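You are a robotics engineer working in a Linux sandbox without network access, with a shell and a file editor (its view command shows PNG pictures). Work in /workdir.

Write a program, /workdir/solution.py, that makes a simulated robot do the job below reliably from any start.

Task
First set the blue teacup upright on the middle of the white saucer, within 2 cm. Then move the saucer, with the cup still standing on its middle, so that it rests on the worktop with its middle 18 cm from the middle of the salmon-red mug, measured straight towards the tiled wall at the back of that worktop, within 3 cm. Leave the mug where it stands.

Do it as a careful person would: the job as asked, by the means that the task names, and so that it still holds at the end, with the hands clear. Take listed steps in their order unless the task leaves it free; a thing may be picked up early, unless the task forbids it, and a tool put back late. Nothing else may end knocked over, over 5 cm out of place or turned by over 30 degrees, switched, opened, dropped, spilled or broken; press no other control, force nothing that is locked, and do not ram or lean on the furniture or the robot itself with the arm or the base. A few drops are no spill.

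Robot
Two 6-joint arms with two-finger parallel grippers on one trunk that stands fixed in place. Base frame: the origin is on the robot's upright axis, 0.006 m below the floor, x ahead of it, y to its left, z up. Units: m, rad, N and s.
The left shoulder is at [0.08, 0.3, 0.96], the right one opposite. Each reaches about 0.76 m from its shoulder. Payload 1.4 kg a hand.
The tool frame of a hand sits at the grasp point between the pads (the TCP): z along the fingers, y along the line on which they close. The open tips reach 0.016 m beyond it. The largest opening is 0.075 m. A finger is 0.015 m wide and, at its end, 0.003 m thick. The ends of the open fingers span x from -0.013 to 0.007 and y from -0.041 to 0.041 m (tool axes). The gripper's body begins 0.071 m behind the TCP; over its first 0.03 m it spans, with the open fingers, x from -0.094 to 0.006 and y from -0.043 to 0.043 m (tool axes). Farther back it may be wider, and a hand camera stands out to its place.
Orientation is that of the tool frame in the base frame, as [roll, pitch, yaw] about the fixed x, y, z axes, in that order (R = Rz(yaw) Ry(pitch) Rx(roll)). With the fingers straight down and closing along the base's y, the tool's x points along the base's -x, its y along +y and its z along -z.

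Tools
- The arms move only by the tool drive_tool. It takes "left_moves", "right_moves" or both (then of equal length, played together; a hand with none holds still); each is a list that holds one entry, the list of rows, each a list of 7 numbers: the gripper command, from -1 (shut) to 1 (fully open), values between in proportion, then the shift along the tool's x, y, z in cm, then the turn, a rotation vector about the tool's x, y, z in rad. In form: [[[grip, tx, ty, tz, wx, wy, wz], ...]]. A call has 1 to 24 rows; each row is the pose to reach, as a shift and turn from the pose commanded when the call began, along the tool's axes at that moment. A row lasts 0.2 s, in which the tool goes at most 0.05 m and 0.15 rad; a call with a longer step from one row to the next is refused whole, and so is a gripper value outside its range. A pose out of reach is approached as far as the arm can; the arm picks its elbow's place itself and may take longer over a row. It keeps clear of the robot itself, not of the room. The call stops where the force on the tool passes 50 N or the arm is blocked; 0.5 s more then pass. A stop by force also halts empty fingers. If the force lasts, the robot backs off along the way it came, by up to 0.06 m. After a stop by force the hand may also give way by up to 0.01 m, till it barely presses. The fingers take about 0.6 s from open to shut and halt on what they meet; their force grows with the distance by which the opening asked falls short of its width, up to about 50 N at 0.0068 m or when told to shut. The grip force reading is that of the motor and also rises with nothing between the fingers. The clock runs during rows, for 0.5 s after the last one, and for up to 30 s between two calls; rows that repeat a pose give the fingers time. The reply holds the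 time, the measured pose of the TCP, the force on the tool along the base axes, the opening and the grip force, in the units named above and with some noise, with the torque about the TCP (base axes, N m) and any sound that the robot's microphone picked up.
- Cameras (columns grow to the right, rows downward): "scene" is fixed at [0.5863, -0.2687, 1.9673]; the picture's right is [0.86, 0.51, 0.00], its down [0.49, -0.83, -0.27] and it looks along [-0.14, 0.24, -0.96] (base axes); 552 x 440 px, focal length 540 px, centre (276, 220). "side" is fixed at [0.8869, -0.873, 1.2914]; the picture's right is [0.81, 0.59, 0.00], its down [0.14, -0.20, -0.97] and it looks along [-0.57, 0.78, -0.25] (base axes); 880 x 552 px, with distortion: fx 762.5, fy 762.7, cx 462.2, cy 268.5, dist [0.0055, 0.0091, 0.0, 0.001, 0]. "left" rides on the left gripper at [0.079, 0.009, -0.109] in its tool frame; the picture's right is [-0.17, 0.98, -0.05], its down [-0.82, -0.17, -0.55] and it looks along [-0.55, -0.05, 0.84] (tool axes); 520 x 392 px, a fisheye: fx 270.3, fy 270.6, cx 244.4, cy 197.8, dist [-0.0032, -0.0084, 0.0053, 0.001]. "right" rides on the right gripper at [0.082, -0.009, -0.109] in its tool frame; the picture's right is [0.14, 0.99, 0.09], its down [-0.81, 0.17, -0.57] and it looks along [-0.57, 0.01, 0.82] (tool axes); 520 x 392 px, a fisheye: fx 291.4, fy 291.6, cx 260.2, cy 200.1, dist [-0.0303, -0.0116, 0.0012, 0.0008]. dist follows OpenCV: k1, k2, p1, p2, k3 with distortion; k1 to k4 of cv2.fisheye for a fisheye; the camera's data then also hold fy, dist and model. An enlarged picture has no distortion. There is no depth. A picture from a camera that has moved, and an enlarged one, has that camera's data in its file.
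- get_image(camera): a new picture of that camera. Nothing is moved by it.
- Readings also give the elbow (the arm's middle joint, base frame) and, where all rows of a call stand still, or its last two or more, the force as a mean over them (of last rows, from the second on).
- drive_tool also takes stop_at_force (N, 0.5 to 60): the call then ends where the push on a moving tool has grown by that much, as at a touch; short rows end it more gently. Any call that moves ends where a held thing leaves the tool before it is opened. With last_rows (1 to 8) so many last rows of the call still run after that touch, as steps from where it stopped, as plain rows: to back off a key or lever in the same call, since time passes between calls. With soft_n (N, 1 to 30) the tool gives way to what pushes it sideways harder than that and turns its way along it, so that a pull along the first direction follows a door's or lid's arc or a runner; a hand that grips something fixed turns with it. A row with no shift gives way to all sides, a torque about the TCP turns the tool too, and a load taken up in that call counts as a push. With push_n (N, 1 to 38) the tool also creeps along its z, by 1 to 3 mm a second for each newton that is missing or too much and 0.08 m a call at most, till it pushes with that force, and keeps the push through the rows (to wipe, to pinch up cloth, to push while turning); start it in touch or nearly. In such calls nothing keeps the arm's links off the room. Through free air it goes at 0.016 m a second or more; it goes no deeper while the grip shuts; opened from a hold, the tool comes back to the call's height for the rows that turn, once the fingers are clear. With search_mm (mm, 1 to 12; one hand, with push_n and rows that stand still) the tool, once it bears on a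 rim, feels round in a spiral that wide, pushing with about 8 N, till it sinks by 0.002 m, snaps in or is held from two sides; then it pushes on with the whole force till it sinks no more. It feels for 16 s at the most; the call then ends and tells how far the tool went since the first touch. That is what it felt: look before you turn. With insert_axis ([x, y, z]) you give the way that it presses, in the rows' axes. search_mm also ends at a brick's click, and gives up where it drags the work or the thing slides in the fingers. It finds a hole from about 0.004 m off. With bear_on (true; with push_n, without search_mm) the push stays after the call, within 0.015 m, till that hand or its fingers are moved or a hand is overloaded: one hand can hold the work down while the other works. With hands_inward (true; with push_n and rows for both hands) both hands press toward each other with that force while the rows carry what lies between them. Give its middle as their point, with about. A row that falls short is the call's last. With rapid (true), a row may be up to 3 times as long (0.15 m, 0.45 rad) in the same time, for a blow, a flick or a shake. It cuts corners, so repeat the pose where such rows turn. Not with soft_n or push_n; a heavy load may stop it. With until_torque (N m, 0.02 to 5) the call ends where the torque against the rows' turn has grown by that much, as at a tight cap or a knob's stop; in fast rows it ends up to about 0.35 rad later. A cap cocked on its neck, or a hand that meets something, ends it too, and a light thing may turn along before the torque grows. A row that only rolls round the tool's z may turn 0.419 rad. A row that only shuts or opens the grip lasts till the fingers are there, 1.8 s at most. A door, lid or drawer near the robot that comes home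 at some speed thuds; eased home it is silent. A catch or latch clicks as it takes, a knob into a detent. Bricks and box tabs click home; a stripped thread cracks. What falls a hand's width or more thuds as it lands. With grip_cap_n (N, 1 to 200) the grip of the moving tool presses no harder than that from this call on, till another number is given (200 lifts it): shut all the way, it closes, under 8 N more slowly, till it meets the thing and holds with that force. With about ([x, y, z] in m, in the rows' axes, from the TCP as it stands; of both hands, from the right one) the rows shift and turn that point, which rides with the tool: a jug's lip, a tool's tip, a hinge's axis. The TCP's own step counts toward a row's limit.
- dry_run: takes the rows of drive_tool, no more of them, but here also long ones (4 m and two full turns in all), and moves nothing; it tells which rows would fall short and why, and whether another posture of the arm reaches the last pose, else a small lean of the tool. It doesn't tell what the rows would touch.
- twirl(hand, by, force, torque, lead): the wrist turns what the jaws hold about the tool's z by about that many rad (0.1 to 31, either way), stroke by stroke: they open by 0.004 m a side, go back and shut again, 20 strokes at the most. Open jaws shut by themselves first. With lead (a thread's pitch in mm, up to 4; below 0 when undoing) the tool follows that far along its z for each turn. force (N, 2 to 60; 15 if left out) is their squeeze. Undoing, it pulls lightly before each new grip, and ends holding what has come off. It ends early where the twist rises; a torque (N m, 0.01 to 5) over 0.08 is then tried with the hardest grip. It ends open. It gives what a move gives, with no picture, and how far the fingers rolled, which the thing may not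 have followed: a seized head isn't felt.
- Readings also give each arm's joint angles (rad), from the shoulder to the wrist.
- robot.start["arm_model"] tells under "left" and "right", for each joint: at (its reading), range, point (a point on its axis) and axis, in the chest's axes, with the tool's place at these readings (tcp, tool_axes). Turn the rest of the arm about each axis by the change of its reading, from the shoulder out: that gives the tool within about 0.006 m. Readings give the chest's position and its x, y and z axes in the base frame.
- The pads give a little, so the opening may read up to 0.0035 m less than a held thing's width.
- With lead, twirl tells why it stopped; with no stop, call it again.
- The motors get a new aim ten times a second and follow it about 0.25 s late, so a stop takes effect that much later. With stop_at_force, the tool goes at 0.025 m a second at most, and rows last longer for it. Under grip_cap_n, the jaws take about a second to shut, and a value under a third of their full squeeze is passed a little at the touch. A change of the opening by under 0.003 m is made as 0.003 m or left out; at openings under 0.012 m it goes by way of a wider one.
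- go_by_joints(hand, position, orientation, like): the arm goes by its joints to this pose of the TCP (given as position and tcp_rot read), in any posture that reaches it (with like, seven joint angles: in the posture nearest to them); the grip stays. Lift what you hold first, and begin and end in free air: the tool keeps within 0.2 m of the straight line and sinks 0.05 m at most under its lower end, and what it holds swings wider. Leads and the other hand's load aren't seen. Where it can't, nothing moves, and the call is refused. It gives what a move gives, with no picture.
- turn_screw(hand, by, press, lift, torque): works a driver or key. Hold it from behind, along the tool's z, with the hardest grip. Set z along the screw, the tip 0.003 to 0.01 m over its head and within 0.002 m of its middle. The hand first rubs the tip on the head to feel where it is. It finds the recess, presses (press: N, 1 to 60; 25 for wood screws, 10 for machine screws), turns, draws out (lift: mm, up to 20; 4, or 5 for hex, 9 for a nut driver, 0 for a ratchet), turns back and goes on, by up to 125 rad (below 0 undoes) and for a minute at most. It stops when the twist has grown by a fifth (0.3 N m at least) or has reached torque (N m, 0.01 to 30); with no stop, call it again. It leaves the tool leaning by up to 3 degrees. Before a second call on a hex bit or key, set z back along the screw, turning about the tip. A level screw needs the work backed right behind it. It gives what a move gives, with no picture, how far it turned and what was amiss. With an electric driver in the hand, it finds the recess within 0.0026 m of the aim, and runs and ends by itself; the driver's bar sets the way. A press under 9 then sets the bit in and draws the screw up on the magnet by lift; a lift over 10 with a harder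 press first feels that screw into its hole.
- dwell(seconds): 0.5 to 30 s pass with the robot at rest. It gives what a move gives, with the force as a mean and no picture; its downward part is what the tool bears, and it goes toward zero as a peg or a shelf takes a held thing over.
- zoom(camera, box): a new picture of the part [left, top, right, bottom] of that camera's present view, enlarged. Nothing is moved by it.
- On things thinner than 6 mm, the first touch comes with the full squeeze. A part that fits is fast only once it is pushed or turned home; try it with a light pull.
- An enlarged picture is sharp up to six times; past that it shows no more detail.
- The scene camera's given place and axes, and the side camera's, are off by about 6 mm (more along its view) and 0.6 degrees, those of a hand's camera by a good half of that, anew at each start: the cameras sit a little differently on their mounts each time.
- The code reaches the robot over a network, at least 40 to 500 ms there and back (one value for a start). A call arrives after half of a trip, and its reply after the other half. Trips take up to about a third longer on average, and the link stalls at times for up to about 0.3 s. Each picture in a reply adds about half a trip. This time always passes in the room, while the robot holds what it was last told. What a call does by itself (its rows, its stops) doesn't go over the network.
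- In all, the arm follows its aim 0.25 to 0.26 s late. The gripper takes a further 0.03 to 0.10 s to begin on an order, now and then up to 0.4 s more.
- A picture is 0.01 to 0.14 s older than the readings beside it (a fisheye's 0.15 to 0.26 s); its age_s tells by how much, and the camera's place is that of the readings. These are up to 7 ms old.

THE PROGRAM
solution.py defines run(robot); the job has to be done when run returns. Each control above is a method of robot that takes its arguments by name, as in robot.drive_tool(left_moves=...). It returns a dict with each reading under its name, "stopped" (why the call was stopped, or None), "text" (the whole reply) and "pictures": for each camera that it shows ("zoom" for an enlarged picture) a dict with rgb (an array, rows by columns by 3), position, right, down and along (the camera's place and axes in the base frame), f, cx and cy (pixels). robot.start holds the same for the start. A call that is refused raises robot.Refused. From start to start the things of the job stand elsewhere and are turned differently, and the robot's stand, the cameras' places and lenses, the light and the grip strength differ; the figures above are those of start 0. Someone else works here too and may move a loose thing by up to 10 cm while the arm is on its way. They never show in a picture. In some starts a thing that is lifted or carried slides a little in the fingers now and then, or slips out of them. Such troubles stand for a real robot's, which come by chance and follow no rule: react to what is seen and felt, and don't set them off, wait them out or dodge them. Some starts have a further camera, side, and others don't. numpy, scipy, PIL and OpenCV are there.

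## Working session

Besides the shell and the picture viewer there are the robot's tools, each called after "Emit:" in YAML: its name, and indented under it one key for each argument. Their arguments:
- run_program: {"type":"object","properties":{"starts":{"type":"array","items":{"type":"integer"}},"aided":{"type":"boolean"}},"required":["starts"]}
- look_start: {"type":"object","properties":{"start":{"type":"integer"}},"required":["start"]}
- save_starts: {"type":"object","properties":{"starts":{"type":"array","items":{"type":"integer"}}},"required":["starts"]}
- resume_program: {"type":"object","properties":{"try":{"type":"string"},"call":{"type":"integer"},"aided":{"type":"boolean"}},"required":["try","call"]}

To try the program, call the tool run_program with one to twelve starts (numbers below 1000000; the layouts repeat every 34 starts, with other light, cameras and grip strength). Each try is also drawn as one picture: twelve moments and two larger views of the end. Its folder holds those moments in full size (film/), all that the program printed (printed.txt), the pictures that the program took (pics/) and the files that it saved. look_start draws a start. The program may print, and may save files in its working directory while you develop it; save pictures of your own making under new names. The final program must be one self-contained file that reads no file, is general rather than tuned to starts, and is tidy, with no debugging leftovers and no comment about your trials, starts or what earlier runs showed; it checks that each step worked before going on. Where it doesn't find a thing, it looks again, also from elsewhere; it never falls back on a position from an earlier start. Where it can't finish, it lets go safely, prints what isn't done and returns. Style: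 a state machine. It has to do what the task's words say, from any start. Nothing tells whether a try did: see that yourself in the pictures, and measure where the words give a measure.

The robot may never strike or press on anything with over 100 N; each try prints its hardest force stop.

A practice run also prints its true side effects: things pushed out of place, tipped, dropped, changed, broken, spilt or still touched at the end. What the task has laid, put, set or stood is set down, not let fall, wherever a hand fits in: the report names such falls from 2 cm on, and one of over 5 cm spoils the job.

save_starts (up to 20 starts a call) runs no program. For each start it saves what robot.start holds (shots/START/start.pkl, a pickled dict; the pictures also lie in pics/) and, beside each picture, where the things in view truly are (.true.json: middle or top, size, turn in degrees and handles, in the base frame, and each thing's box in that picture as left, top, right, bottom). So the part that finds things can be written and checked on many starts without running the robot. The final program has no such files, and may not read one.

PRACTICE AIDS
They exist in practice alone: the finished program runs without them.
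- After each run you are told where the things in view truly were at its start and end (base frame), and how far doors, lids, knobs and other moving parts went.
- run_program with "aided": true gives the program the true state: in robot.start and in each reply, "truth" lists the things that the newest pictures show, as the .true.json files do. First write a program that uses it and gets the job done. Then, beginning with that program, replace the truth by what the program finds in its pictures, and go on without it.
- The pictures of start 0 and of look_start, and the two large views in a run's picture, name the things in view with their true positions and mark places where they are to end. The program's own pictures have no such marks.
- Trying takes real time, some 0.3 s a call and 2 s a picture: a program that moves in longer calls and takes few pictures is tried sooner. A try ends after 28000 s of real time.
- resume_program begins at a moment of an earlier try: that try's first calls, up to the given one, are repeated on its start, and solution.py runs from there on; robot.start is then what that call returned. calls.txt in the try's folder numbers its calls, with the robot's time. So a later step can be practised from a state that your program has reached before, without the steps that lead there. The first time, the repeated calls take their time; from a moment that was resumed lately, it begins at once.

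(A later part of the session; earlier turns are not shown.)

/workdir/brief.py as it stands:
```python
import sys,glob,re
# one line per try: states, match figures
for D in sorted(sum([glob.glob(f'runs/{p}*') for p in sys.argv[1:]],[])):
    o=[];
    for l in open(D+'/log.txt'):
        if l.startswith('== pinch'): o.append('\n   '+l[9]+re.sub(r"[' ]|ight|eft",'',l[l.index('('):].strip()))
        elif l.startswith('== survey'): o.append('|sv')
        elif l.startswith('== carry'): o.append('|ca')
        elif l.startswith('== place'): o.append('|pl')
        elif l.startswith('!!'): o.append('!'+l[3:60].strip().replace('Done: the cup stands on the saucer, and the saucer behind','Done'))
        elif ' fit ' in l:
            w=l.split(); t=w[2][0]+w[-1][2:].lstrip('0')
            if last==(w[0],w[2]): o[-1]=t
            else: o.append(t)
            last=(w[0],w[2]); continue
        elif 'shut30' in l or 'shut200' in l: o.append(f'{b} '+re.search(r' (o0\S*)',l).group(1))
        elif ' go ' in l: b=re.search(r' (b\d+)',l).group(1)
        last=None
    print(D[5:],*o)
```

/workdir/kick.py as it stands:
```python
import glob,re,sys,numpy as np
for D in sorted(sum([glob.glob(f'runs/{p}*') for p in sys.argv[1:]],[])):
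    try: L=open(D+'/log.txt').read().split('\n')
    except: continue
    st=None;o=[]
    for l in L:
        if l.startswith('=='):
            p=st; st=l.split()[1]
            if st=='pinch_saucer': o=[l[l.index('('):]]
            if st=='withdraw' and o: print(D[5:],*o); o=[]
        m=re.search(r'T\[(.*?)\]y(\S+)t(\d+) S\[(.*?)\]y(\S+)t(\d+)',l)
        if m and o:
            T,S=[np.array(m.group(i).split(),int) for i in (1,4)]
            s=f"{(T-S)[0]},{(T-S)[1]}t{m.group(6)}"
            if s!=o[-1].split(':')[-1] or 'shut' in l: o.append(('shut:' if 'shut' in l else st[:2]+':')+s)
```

```bash
cd /workdir && R=$(ls runs | tail -1 | cut -c1-3); python brief.py $R; python kick.py $R
```

```text
024_start2 |sv s.00 c.14 c.93 m.79 
   c(r,-1,-10) c.76 c.68 b34 o0.0048 |ca c.50 |pl c.68 s.62 c.77 s.62 |sv s.00 c.92 m.79 
   s(r,1,40) c.80 s.65 s.49 b71 o0.0017 s.49 s.90 c.92 s.93 c.94 s.93 c.94 s.90 c.94 |sv s.89 c.93 m.77 !Done !END cup [3 6] t0 saucer [-1  6] t=94.8
024_start3 |sv s.00 c.15 c.88 m.71 
   c(r,-1,20) c.77 c.68 b54 o0.0052 |ca c.61 |pl c.72 s.64 c.74 s.65 |sv s.00 c.00 m.69 
   s(r,1,40) c.75 s.65 s.57 b66 o0.0012 s.42 s.94 c.00 s.94 c.93 s.94 c.89 s.94 c.88 s.85 c.88 |sv s.83 c.90 m.70 !Done !END cup [0 0] t0 saucer [2 0] t=108.2
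024_start4 |sv s.96 c.12 c.95 m.76 
   c(r,-1,5) c.87 c.78 b23 o0.005 |ca c.61 |pl c.73 s.57 c.72 s.58 |sv s.97 c.93 m.74 
   s(r,1,30) c.75 s.64 s.56 b66 o0.0012 s.31 s.62 c.90 !pinch_saucer: the cup has shifted on the saucer |sv s.90 c.92 m.76 
   c(r,-1,15) c.92 c.79 b7 o0.0056 |ca c.66 |pl c.67 s.60 c.68 s.58 |sv s.97 c.92 m.74 
   s(r,1,30) c.72 s.62 s.61 b66 o0.0012 s.29 s.64 c.91 !pinch_saucer: the cup has shifted on the saucer |sv s.86 c.93 m.74 
   c(r,-1,15) c.92 c.82 b7 o0.005 |ca c.64 |pl c.68 s.61 c.68 s.58 |sv s.97 c.94 m.76 
   s(r,1,30) c.75 s.62 s.57 b67 o0.0012 s.36 s.81 c.91 s.90 c.92 s.90 c.94 s.88 c.98 s.85 c.00 |sv s.89 c.00 m.74 !Done !END cup [5 2] t0 saucer [-3  1] t=251.0
024_start5 |sv s.00 c.17 c.85 m.71 
   c(r,1,30) c.93 c.32 !pinch_cup: the cup is not where it was |sv s.00 c.16 c.85 m.70 
   c(r,-1,5) c.71 c.68 b31 o0.0048 |ca c.61 |pl c.62 s.69 c.60 s.67 |sv s.97 c.92 m.70 
   s(r,1,40) c.73 s.65 s.51 b67 o0.0016 s.50 s.93 c.90 s.93 c.93 s.93 c.90 s.90 c.92 |sv s.97 c.92 m.70 !Done !END cup [-1  1] t0 saucer [4 2] t=105.8
024_start6 |sv s.00 c.12 c.87 m.72 
   c(r,-1,10) c.88 c.81 b25 o0.0043 |ca c.55 |pl c.71 s.62 c.67 s.62 |sv s.00 c.00 m.70 
   s(r,-1,20) c.60 s.69 s.64 b70 o0.0009 s.46 s.94 c.00 s.94 c.90 s.94 c.89 s.92 c.89 |sv s.99 c.91 m.72 !Done !END cup [0 3] t0 saucer [0 4] t=107.1
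024_start7 |sv s.00 c.15 c.81 m.72 
   c(r,-1,5) c.78 c.77 b31 o0.0039 |ca c.49 |pl c.74 s.64 !place_cup: the saucer has been moved |ca c.73 |pl c.70 s.69 c.69 s.65 |sv s.00 c.00 m.74 
   s(r,-1,20) c.57 s.67 s.64 b69 o0.0012 s.46 s.94 c.00 s.94 c.94 s.92 c.94 |sv s.00 c.98 m.72 !Done !END cup [1 2] t0 saucer [-2  8] t=84.2
024_start8 |sv s.00 c.13 c.95 m.71 
   c(r,-1,20) c.91 c.83 b41 o0.005 |ca c.63 |pl c.66 s.60 c.68 s.62 |sv s.99 c.91 m.68 
   s(r,1,40) c.83 s.64 s.54 b67 o0.0018 s.46 s.92 c.91 s.94 c.95 s.96 c.00 s.88 c.00 |sv s.92 c.00 m.65 !Done !END cup [4 5] t0 saucer [ 9 -6] t=102.0
024_start9 |sv s.00 c.15 c.86 m.75 
   c(r,1,35) c.89 c.82 b34 o0.0044 |ca c.83 |pl c.71 s.67 !place_cup: the saucer has been moved |ca c.71 |pl c.80 s.58 c.82 s.58 |sv s.00 c.94 m.79 
   s(r,-1,30) c.69 s.69 s.58 b63 o0.0006 s.38 s.96 c.93 s.96 c.00 s.96 c.00 s.86 c.00 |sv s.86 c.00 m.77 !Done !END cup [-8  3] t0 saucer [-5 15] t=104.8
024_start2 ('right', 1, 40) pi:5,4t0 shut:5,4t0 sl:5,5t0 sl:3,6t0
024_start3 ('right', 1, 40) pi:0,0t0 pi:-1,0t0 shut:-1,1t2 pi:0,0t0 sl:-1,0t0 sl:0,0t0
024_start4 ('right', 1, 30) pi:1,1t0 pi:2,1t0 shut:13,-11t4 le:12,-11t0
024_start4 ('right', 1, 30) pi:-1,-2t0 pi:-2,-2t1 shut:10,-19t5 pi:9,-19t3 le:7,-15t0
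024_start4 ('right', 1, 30) pi:3,2t0 pi:3,2t1 shut:6,-2t3 pi:5,0t1 sl:6,1t0 sl:6,3t0 le:5,2t0
024_start5 ('right', 1, 40) pi:-1,1t0 shut:-1,0t1 pi:-1,1t1 sl:-1,1t0
024_start6 ('right', -1, 20) pi:3,1t0 shut:3,1t1 pi:2,1t1 sl:2,2t0 sl:0,3t0
024_start7 ('right', -1, 20) pi:1,1t0 pi:0,2t1 shut:2,1t2 pi:2,1t0 sl:1,2t1 le:1,2t0
024_start8 ('right', 1, 40) pi:5,4t0 shut:5,3t1 pi:5,3t0 sl:5,4t0 sl:4,5t0
024_start9 ('right', -1, 30) pi:-3,0t0 shut:-7,8t3 pi:-6,7t0 sl:-6,6t0 sl:-8,3t0
```

```bash
cd /workdir && awk '/^== /{p=($2=="pinch_saucer")} p' runs/024_start4/log.txt | grep -v "fit cup" | cut -c1-135;  awk '/^== /{p=($2=="pinch_saucer"||$2=="slide_saucer")} p' runs/024_start9/log.txt | grep -v "fit cup" | cut -c1-135; grep -B4 "has been moved" runs/024_start[79]/log.txt | grep " go \|fit saucer" | cut -c1-160
```

```text
== pinch_saucer call 38 t=63.6 ('right', 1, 30)
  40 fit saucer [ 521 -137  907] ax[0. 0.] s1.000 m0.64
  41 go [ 436 -192  926] err[-1 -1 -2] b66 e2.52 L0.0 o0.0272 T[ 516 -127  944]y-61t0 S[ 515 -128  917]y103t0
  42 fit saucer [ 522 -136  906] ax[0. 1.] s1.000 m0.56
  43 go [ 462 -178  925] err[-2 -2 -3] b66 e2.41 L0.0 o0.0272 T[ 516 -127  944]y-61t0 S[ 515 -128  917]y103t0
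  44 go [ 463 -177  926] err[-1 -2 -2] b66 e2.40 L0.0 o0.0062 T[ 517 -127  944]y-61t0 S[ 515 -128  917]y103t0
  45 shut200 [ 462 -177  925] o0.0012 T[ 529 -140  944]y-63t4 S[ 516 -129  919]y101t4
  46 fit saucer [ 522 -135  904] ax[1. 1.] s1.000 m0.31
  47 go [ 463 -177  925] err[-1 -2 -2] b66 e2.40 L0.0 o0.0012 T[ 529 -140  944]y-63t4 S[ 516 -129  919]y101t4
  48 fit saucer [ 520 -129  927] ax[ 0. -0.] s1.000 m0.62
!! pinch_saucer: the cup has shifted on the saucer
== pinch_saucer call 83 t=134.6 ('right', 1, 30)
  85 fit saucer [ 522 -136  906] ax[0. 1.] s1.000 m0.62
  86 go [ 438 -191  926] err[ 0  0 -2] b66 e2.51 L0.0 o0.027 T[ 515 -130  944]y-50t0 S[ 516 -128  917]y102t0
  87 fit saucer [ 523 -136  906] ax[0. 1.] s1.000 m0.61
  88 go [ 465 -175  923] err[ 0  0 -4] b66 e2.39 L0.0 o0.027 T[ 515 -130  944]y-50t0 S[ 516 -128  917]y102t0
  89 go [ 466 -174  929] err[1 1 1] b67 e2.39 L0.4 o0.027 T[ 515 -130  944]y-50t0 S[ 516 -128  917]y102t0
  90 go [ 465 -176  927] err[ 0 -1 -1] b66 e2.39 L0.4 o0.0064 T[ 515 -130  945]y-50t1 S[ 517 -128  918]y101t1
  91 shut200 [ 464 -177  925] o0.0012 T[ 527 -148  944]y-59t5 S[ 517 -129  920]y100t5
  92 fit saucer [ 519 -138  906] ax[2. 0.] s1.000 m0.29
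  93 go [ 464 -176  924] err[-1  0 -3] b66 e2.40 L0.4 o0.0012 T[ 527 -148  944]y-59t3 S[ 518 -129  919]y100t3
  94 fit saucer [ 521 -129  927] ax[ 0. -0.] s1.000 m0.64
!! pinch_saucer: the cup has shifted on the saucer
== pinch_saucer call 129 t=205.8 ('right', 1, 30)
  131 fit saucer [ 524 -137  907] ax[0. 0.] s1.000 m0.62
  132 go [ 441 -191  927] err[ 1  1 -1] b67 e2.51 L0.0 o0.027 T[ 521 -128  944]y-47t0 S[ 518 -130  917]y100t0
  133 fit saucer [ 525 -137  906] ax[0. 1.] s1.000 m0.57
  134 go [ 468 -177  926] err[ 0 -1 -1] b67 e2.40 L0.0 o0.027 T[ 521 -128  944]y-47t0 S[ 518 -130  917]y100t0
  135 go [ 467 -177  926] err[-1  0 -2] b67 e2.40 L0.0 o0.006 T[ 521 -127  945]y-47t1 S[ 518 -129  917]y100t1
  136 shut200 [ 466 -177  924] o0.0012 T[ 525 -132  945]y-48t3 S[ 519 -130  919]y98t3
  137 fit saucer [ 527 -133  908] ax[ 2. -3.] s1.000 m0.36
  138 go [ 466 -177  925] err[-1 -1 -3] b65 e2.39 L0.0 o0.0012 T[ 525 -131  945]y-47t1 S[ 520 -131  918]y99t1
  139 fit saucer [ 522 -129  927] ax[0. 0.] s1.000 m0.81
== pinch_saucer call 40 t=65.7 ('right', -1, 30)
  42 fit saucer [459 -56 889] ax[4. 0.] s1.000 m0.69
  43 go [ 370 -101  912] err[-1  0 -2] b63 e2.56 L0.0 o0.027 T[465 -52 940]y-71t0 S[468 -52 913]y84t0
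  44 fit saucer [468 -56 886] ax[4. 1.] s1.000 m0.58
  45 go [405 -85 907] err[ 0  0 -4] b63 e2.42 L0.0 o0.027 T[465 -52 940]y-71t0 S[468 -52 913]y84t0
  46 go [405 -85 909] err[-1  0 -2] b63 e2.42 L0.0 o0.0062 T[465 -52 940]y-71t0 S[468 -52 913]y84t0
  47 shut200 [406 -86 910] o0.0006 T[461 -43 942]y-67t3 S[468 -51 915]y86t3
  48 fit saucer [462 -58 892] ax[2. 4.] s1.000 m0.38
  49 go [407 -87 909] err[ 1 -1 -2] b64 e2.43 L0.0 o0.0006 T[462 -45 940]y-67t0 S[468 -52 913]y86t0
  50 fit saucer [483 -45 931] ax[0. 0.] s1.000 m0.96
== slide_saucer call 50 t=77.2 
  51 go [466 -11 909] err[-1 -2 -2] b64 e2.06 L0.0 o0.0006 T[522  29 940]y-67t0 S[528  23 913]y86t0
  52 fit saucer [542  30 931] ax[0. 0.] s1.000 m0.96
  53 go [510  64 910] err[ 1 -2 -1] b64 e1.68 L0.0 o0.0006 T[564 108 940]y-64t0 S[570 102 913]y89t0
  54 fit saucer [584 109 931] ax[ 0. -0.] s1.000 m0.96
  55 go [570 103 915] err[0 1 5] b65 e0.95 L0.0 o0.0006 T[596 178 940]y-37t0 S[604 175 913]y116t0
  56 fit saucer [617 182 931] ax[ 0. -0.] s1.000 m0.86
runs/024_start7/log.txt-  20 go [ 471 -201 1011] err[-1 -1 -1] b16 e0.86 L1.5 o0.0039 T[ 494 -169  980]y-32t3 S[ 458 -203  915]y13t0
runs/024_start7/log.txt-  21 fit saucer [ 464 -197  913] ax[-2. -2.] s1.000 m0.64
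runs/024_start9/log.txt-  21 go [446 -55 991] err[-2 -2 -2] b13 e1.02 L2.9 o0.0044 T[464  -2 965]y-64t8 S[468 -52 913]y84t0
runs/024_start9/log.txt-  22 fit saucer [467 -72 910] ax[2. 2.] s1.000 m0.67
```

```bash
cd /workdir && ls && wc -l src/*.py && cat mk.sh && cat src/d_job.py
```

```text
__pycache__
brief.py
dev
ed.py
kick.py
lib.py
log.txt
mk.sh
mont.py
pics
pv.py
rows.py
runs
sc.py
sheet.py
shots
solution.py
src
start0
summ.py
t1.py
t10.py
t11.py
t12.py
t2.py
t3.py
t4.py
t5.py
t6.py
t7.py
t8.py
t9.py
top.py
v
  330 src/a_vision.py
  165 src/b_arm.py
  241 src/c_plan.py
  363 src/d_job.py
   56 src/z_dbg.py
 1155 total
#!/bin/bash
cd /workdir; cat src/a_vision.py src/b_arm.py src/c_plan.py src/d_job.py > solution.py
if [ "$1" != final ]; then if [ -n "$1" ]; then sed "/^#HOOK/r $1" src/z_dbg.py >> solution.py; else cat src/z_dbg.py >> solution.py; fi; fi
python -m py_compile solution.py && wc -l solution.py


# ---------------------------------------------------------------- surveying

WORK_AREA = np.array([0.62, 0.0, 0.91]), (0.32, 0.55, 0)  # roughly where a kitchen worktop lies before the robot
LYING = np.radians(58)  # the tilt at which the cup comes to rest on its wall
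STANDING = dict(rise=0.002, lean=0.01, growth=0.01)  # how far the guess at a standing cup may be wrong


class Eyes:
    """Finds the crockery in the cameras' pictures."""

    def __init__(self, robot):
        self.robot = robot
        self.scene = View(robot.start['pictures']['scene'], 'scene')
        self.close = None  # the last enlargement

    def picture(self, camera):
        return View(self.robot.get_image(camera=camera)['pictures'][camera], camera)

    def enlarge(self, view, thing):
        half = min(0.1 * view.pixels_per_metre(thing.mouth) / view.size[1], 0.4) * view.size
        centre = np.clip(view.project(thing.mouth), half, view.size - half)
        box = [int(v) for v in (*(centre - half), *(centre + half))]
        return View(self.robot.zoom(camera=view.name, box=box)['pictures']['zoom'])

    def find(self, view, guesses, feet, **doubts):
        """The first of the likely places that an enlargement bears out, or None."""
        tried = []
        for score, guess in search(view, guesses, feet):
            if score < 0.7 or len(tried) == 3:
                break
            if any(length(guess.foot - foot) < 0.02 for foot in tried):
                continue
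            tried.append(guess.foot)
            close = self.close = self.enlarge(view, guess)
            thing = borne_out(close, fit(close, fit(close, guess, **doubts), **doubts))
            if thing:
                return thing
        return None

    def cup_upon(self, saucer):
        """The cup on the saucer that was last enlarged, or None."""
        return borne_out(self.close, locate(self.close, cup_on(saucer), (0.04, 0.04, 0), **STANDING))

    def saucer_near(self, foot):
        """The saucer as the scene camera shows it near this place, or None."""
        guess = Thing('saucer', foot)
        self.close = self.enlarge(self.scene, guess)
        return borne_out(self.close, locate(self.close, guess, (0.03, 0.03, 0), lean=1e-4, rise=1e-4))

    def find_cup(self, view, saucer, up, feet):
        """The cup on the saucer, else standing or lying anywhere, or None."""
        lying = [Thing('cup', 0.02 * UP, np.cos(LYING) * UP + np.sin(LYING) * way) for way in around(12)]
        return (saucer and self.cup_upon(saucer) or self.find(view, [Thing('cup', 0 * UP, up)], feet, **STANDING)
                or self.find(view, lying, feet, rise=0.005, lean=0.3, growth=0.01))

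    def crockery(self, view, floor=None):
        """The saucer, cup and mug that this view shows, by kind; floor is their height if that is known."""
        centre, halves = WORK_AREA
        level = Thing('saucer', centre if floor is None else flat(centre) + floor * UP)
        sway = 0.1 if view.name in SHOULDER else 1e-4
        saucers = [Thing('saucer', rise * UP) for rise in ((-0.02, 0, 0.02, 0.04) if floor is None else [0])]
        saucer = self.find(view, saucers, grid(level.foot, halves, 0.004),
                           rise=0.05 if floor is None else 1e-4, lean=sway)
        level = saucer or level
        feet = level.place(grid(flat(centre - level.foot), halves, 0.004))
        cup = self.find_cup(view, saucer, level.axis, feet)
        if cup:
            view.ignore(cup)
        mugs = [Thing('mug', 0 * UP, level.axis, scale) for scale in (0.94, 1.0, 1.06)]
        mug = self.find(view, mugs, feet, rise=1e-4, lean=1e-4, growth=0.05)
        return {thing.kind: thing for thing in (saucer, cup, mug) if thing}


def borrow(things, seen):
    """Add to things what only another camera has seen, levelled and lined up by a thing that both show."""
    level = seen['saucer'].lean if 'saucer' in seen else np.eye(3)
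    shared = [kind for kind in ('mug', 'saucer', 'cup') if kind in things and kind in seen]
    for kind in seen.keys() - things.keys():
        thing = seen[kind]
        mine, theirs = (things[shared[0]].foot, seen[shared[0]].foot) if shared else (thing.foot, thing.foot)
        things[kind] = replace(thing, foot=mine + (thing.foot - theirs) @ level, axis=thing.axis @ level)


# ---------------------------------------------------------------- the job

CUP_TOLERANCE, SAUCER_TOLERANCE, UPRIGHT = 0.013, 0.015, np.radians(15)
MOST_ROUNDS, MOST_CARRIES = 14, 4


def off_middle(cup, saucer):
    return length(flat(cup.mouth - saucer.mouth))


class Job:
    """A state machine: each state is a method that returns the next one, or None at the end."""

    def __init__(self, robot):
        self.robot, self.eyes = robot, Eyes(robot)
        self.arms = {hand: Arm(robot, hand) for hand in SHOULDER}
        self.world = None
        self.undone = 'the cup is not on the saucer, nor the saucer in its place'
        self.rounds = self.carries = 0
        self.arm = self.side = self.toward = None  # the arm that is out, and how it takes hold
        self.offset = np.zeros(3)  # from where the scene camera shows a thing to where that arm's readings put it
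        self.taken = None  # the pinched thing, where the hand found it
        self.way_out = None  # the opening and the shift that get the fingers off it again
        self.held = None  # the cup in the fingers, in the tool's axes
        self.way = None  # what is left of the saucer's planned way
        self.saucer_grips = {(hand, side): SaucerGrip(hand, side) for hand in SHOULDER for side in (1, -1)}

    def run(self):
        state = self.clear_the_view
        while state:
            try:
                state = state()
            except (Setback, self.robot.Refused) as trouble:
                print(f'{state.__name__}: {trouble}')
                state = self.recover

    # ------------------------------------------------------------ deciding what is next

    def clear_the_view(self):
        self.rounds += 1
        if self.rounds > MOST_ROUNDS:
            return self.give_up
        for arm in self.arms.values():
            if not arm.folded:
                arm.fold()
        return self.survey

    def survey(self):
        world = self.world = self.observe()
        if world.cup.tilt > UPRIGHT or off_middle(world.cup, world.saucer) > CUP_TOLERANCE:
            self.undone, remedy = 'the cup does not stand on the middle of the saucer', self.reach_for_cup
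        elif length(flat(world.saucer.foot - world.goal)) > SAUCER_TOLERANCE:
            self.undone, remedy = 'the saucer is not in its place behind the mug', self.reach_for_saucer
        else:
            print('Done: the cup stands on the saucer, and the saucer behind the mug.')
            return None
        return remedy if self.rounds < MOST_ROUNDS else self.give_up

    def observe(self):
        known = self.world
        view = self.eyes.picture('scene')
        things = self.eyes.crockery(view, known.edge[2] if known else None)
        for camera in ('side', 'right', 'left'):
            if len(things) < len(RIM) and camera in self.robot.start['pictures']:
                borrow(things, self.look_from(camera))
        if len(things) < len(RIM):
            raise Setback(f'no camera shows the {" or ".join(RIM.keys() - things.keys())}')
        edge, back = (known.edge, known.back) if known else self.find_worktop(view, things)
        return World(**things, edge=edge, back=back, clutter=Clutter(view, edge, back, things.values()))

    def find_worktop(self, view, things):
        nearest = min((thing.foot for thing in things.values()), key=lambda foot: foot[0])
        edge, back, clarity = front_edge(view, flat(nearest) + things['saucer'].foot * UP)
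        if clarity < 0.09:
            raise Setback("the worktop's front edge is not to be seen")
        return edge, back

    def look_from(self, camera):
        arm = self.arms.get(camera)
        if arm:
            arm.follow([LOOKOUT[camera]])
        seen = self.eyes.crockery(self.eyes.picture(camera))
        if arm:
            arm.fold()
        return seen

    def give_up(self):
        print(f'Not done: {self.undone}.')

    # ------------------------------------------------------------ checks

    def sight(self, view, expected, halves):
        """Measure a thing with the hand's camera, where the arm's readings put it."""
        seen = locate(view, replace(expected, scale=1.0), halves)
        if seen.match < 0.38 or seen.axis @ expected.axis < np.cos(np.radians(25)):
            raise Setback(f'the {seen.kind} is not where it was')
        return seen

    def holding(self, thinnest):
        return thinnest < self.arm.opening < 0.014

    def measure_held(self, view):
        if not self.holding(0.002):
            raise Setback('the cup is not in the fingers')
        arm = self.arm
        cup = locate(view, carried(self.held, arm.place, arm.axes), [0.015] * 3, lean=0.2)
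        if cup.match > 0.35:
            self.held = replace(cup, foot=(cup.foot - arm.place) @ arm.axes, axis=cup.axis @ arm.axes)
        view.ignore(carried(self.held, arm.place, arm.axes))

    # ------------------------------------------------------------ the cup onto the saucer

    def reach_for_cup(self):
        hand, self.side, self.toward = choose_cup_grip(self.world)
        self.arm, self.offset = self.arms[hand], np.zeros(3)
        _, pinch, _, lean = plan_pinch(self.world, hand, self.side, self.world.cup, [self.toward])
        hover = shifted(hand, pinch, 0.07 * out_of_cup(self.world.cup, forward(hand, pinch)[1]) + 0.01 * UP)
        self.arm.follow(plan_transit(self.world, hand, hover), opening=cup_opening(lean))
        return self.pinch_cup

    def pinch_cup(self):
        arm, world, cup = self.arm, self.world, self.world.cup
        for halves in ([0.04] * 3, [0.015] * 3):
            cup = self.taken = self.sight(self.eyes.picture(arm.hand), cup, halves)
            self.offset = cup.mouth - world.cup.mouth
            cost, pinch, _, lean = plan_pinch(world, arm.hand, self.side, cup, [self.toward], self.offset)
            if not np.isfinite(cost):
                raise Setback('the cup is out of reach')
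            outward = out_of_cup(cup, forward(arm.hand, pinch)[1])
            arm.follow([shifted(arm.hand, pinch, 0.035 * outward)], 0.015, cup_opening(lean))
        self.way_out = cup_opening(lean), 0.045 * outward
        arm.settle([shifted(arm.hand, pinch, 0.015 * outward), pinch], tries=1)
        for force in (7, 15, 30):
            arm.shut(force)
        if not self.holding(0.002):
            raise Setback('the fingers have missed the cup')
        self.held, self.carries, arm.load = pinched_cup(self.side), 0, 1.5
        return self.carry_cup

    def way_down(self, stand):
        cost, *way = plan_set_down(self.world, self.arm.hand, self.held, stand)
        if not np.isfinite(cost):
            raise Setback('the place for the cup is out of reach')
        return way

    def hover_cup(self, stand):
        """Lift the cup just clear of the saucer's rim and bring it over the place where it is to stand."""
        arm, height = self.arm, self.world.edge[2] + self.offset[2] + 0.036
        drawn_in = shifted(arm.hand, arm.posture, -0.005 * heading(arm.posture[0]))
        arm.settle([at_height(arm.hand, drawn_in, self.held, height)], tries=3)
        self.measure_held(self.eyes.picture(arm.hand))
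        over = self.way_down(stand)[0]
        arm.settle(at_height(arm.hand, np.linspace(arm.posture, over, 7)[1:], self.held, height), 0.02, tries=1)

    def carry_cup(self):
        self.carries += 1
        self.hover_cup(cup_on(Thing('saucer', self.world.saucer.foot + self.offset)))
        return self.place_cup

    def place_cup(self):
        arm, world = self.arm, self.world
        saucer = Thing('saucer', world.saucer.foot + self.offset)
        for clearance, halves in ((0.014, [0.11, 0.11, 0.025]), (0.006, [0.012] * 3)):
            view = self.eyes.picture(arm.hand)
            self.measure_held(view)
            saucer = self.sight(view, saucer, halves)
            moved = flat(saucer.foot - self.offset - world.saucer.foot)
            if length(moved) > 0.03:
                world.saucer.foot = world.saucer.foot + moved
                raise Setback('the saucer has been moved')
            self.offset = saucer.foot - world.saucer.foot
            arm.settle([shifted(arm.hand, self.way_down(cup_on(saucer))[0], clearance * UP)], 0.008, tries=1)
        return self.set_down(cup_on(saucer))

    def put_cup_back(self):
        self.carries += 1
        stand = Thing('cup', flat(self.taken.foot) + (self.world.edge + self.offset) * UP)
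        self.hover_cup(stand)
        return self.set_down(stand)

    def set_down(self, stand):
        """Stand the cup down, let it take its own weight, and open the fingers as it rights itself."""
        arm = self.arm
        down, righted, tilt = self.way_down(stand)
        arm.follow([down], 0.006)
        arm.load = 0.0
        arm.follow([shifted(arm.hand, down, -0.003 * UP)], 0.006)
        self.held, self.way_out = None, (cup_opening(tilt + CUP_WALL_LEAN), 0.045 * out_of_cup(stand, arm.axes))
        self.world.cup = replace(self.world.cup, foot=stand.foot - self.offset, axis=UP)
        arm.follow(np.linspace(down, righted, 4), 0.005, np.clip(0.008 + 0.022 * np.tan(tilt), 0.013, 0.04))
        return self.let_go

    # ------------------------------------------------------------ the saucer to its place

    def reach_for_saucer(self):
        hand, self.side, self.way = plan_slide(self.world)
        self.arm, self.offset, self.toward = self.arms[hand], np.zeros(3), self.way[0, 3]
        pinch = self.saucer_grips[hand, self.side].posture(self.world.saucer.foot, self.toward)
        hover = shifted(hand, pinch, 0.06 * UP - 0.04 * heading(self.toward))
        self.arm.follow(plan_transit(self.world, hand, hover), opening=0.026)
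        return self.pinch_saucer

    def pinch_saucer(self):
        arm, world, ahead = self.arm, self.world, heading(self.toward)
        grip = self.saucer_grips[arm.hand, self.side]
        cup = self.sight(self.eyes.picture(arm.hand), world.cup, [0.04] * 3)
        self.taken = Thing('saucer', world.saucer.foot + cup.foot - world.cup.foot, cup.axis)
        for shifts in ([0.018 * UP - 0.03 * ahead, -0.03 * ahead], [0 * ahead]):
            self.taken = self.sight(self.look_past(cup), self.taken, [0.012] * 3)
            grip.note_resting(self.taken, self.toward)
            pinch = grip.posture(self.taken.foot, self.toward)
            self.offset, self.way_out = self.taken.foot - world.saucer.foot, off_saucer(self.toward)
            arm.settle([shifted(arm.hand, pinch, shift) for shift in shifts], tries=1)
        arm.follow([pinch], 0.008, 0.007)
        arm.shut(200)
        if not self.holding(0.0002):
            raise Setback('the fingers have missed the saucer')
        pinched = fit(self.look_past(cup), self.taken)
        if pinched.match > 0.25 and pinched.axis @ self.taken.axis > np.cos(np.radians(8)):
            grip.note_pinched(pinched, arm.axes)
        self.slide_along(1)
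        return self.slide_saucer

    def look_past(self, cup):
        view = self.eyes.picture(self.arm.hand)
        view.ignore(cup)
        return view

    def slide_saucer(self):
        while len(self.way):
            self.slide_along(int(np.ceil(len(self.way) / np.ceil(len(self.way) / 6))))
        return self.let_go

    def slide_along(self, count):
        """Go so many steps along the way; then see that the saucer has come along, with the cup on its middle."""
        arm, grip = self.arm, self.saucer_grips[self.arm.hand, self.side]
        leg, self.way = self.way[:count], self.way[count:]
        try:
            path = [grip.posture(row[:3] + self.offset, row[3]) for row in leg]
            arm.follow(path, 0.001 if count > 1 else 0.004, gently=count > 1)
        finally:
            toward = bearing(arm.axes[:, 2])
            self.way_out = off_saucer(toward)
            self.world.cup.foot = flat(arm.place - self.offset) + 0.07 * heading(toward) + self.world.cup.foot * UP
        if not self.holding(0.0002):
            raise Setback('the saucer has slipped from the fingers')
        saucer = self.eyes.saucer_near(leg[-1, :3])
        cup = saucer and self.eyes.cup_upon(saucer)
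        if saucer:
            self.offset = self.offset - flat(saucer.foot - leg[-1, :3])
        if cup and off_middle(cup, saucer) > CUP_TOLERANCE + 0.002:
            raise Setback('the cup has shifted on the saucer')

    # ------------------------------------------------------------ getting clear

    def recover(self):
        if self.held and self.holding(0.002) and self.carries < MOST_CARRIES + 2:
            return self.carry_cup if self.carries < MOST_CARRIES else self.put_cup_back
        if self.way_out:
            return self.let_go
        return self.withdraw if self.arm else self.clear_the_view

    def let_go(self):
        arm, (opening, shift), here = self.arm, self.way_out, self.arm.posture
        self.held, self.way_out, arm.load = None, None, 0.0
        if arm.grip < opening:
            arm.follow([here] * 2, 0.008, opening)
        arm.follow([shifted(arm.hand, here, shift)], 0.011)
        return self.withdraw

    def withdraw(self):
        arm, self.arm = self.arm, None
        arm.follow(plan_transit(self.world, arm.hand, arm.posture)[-2::-1])
        return self.clear_the_view


def run(robot):
    Job(robot).run()
```

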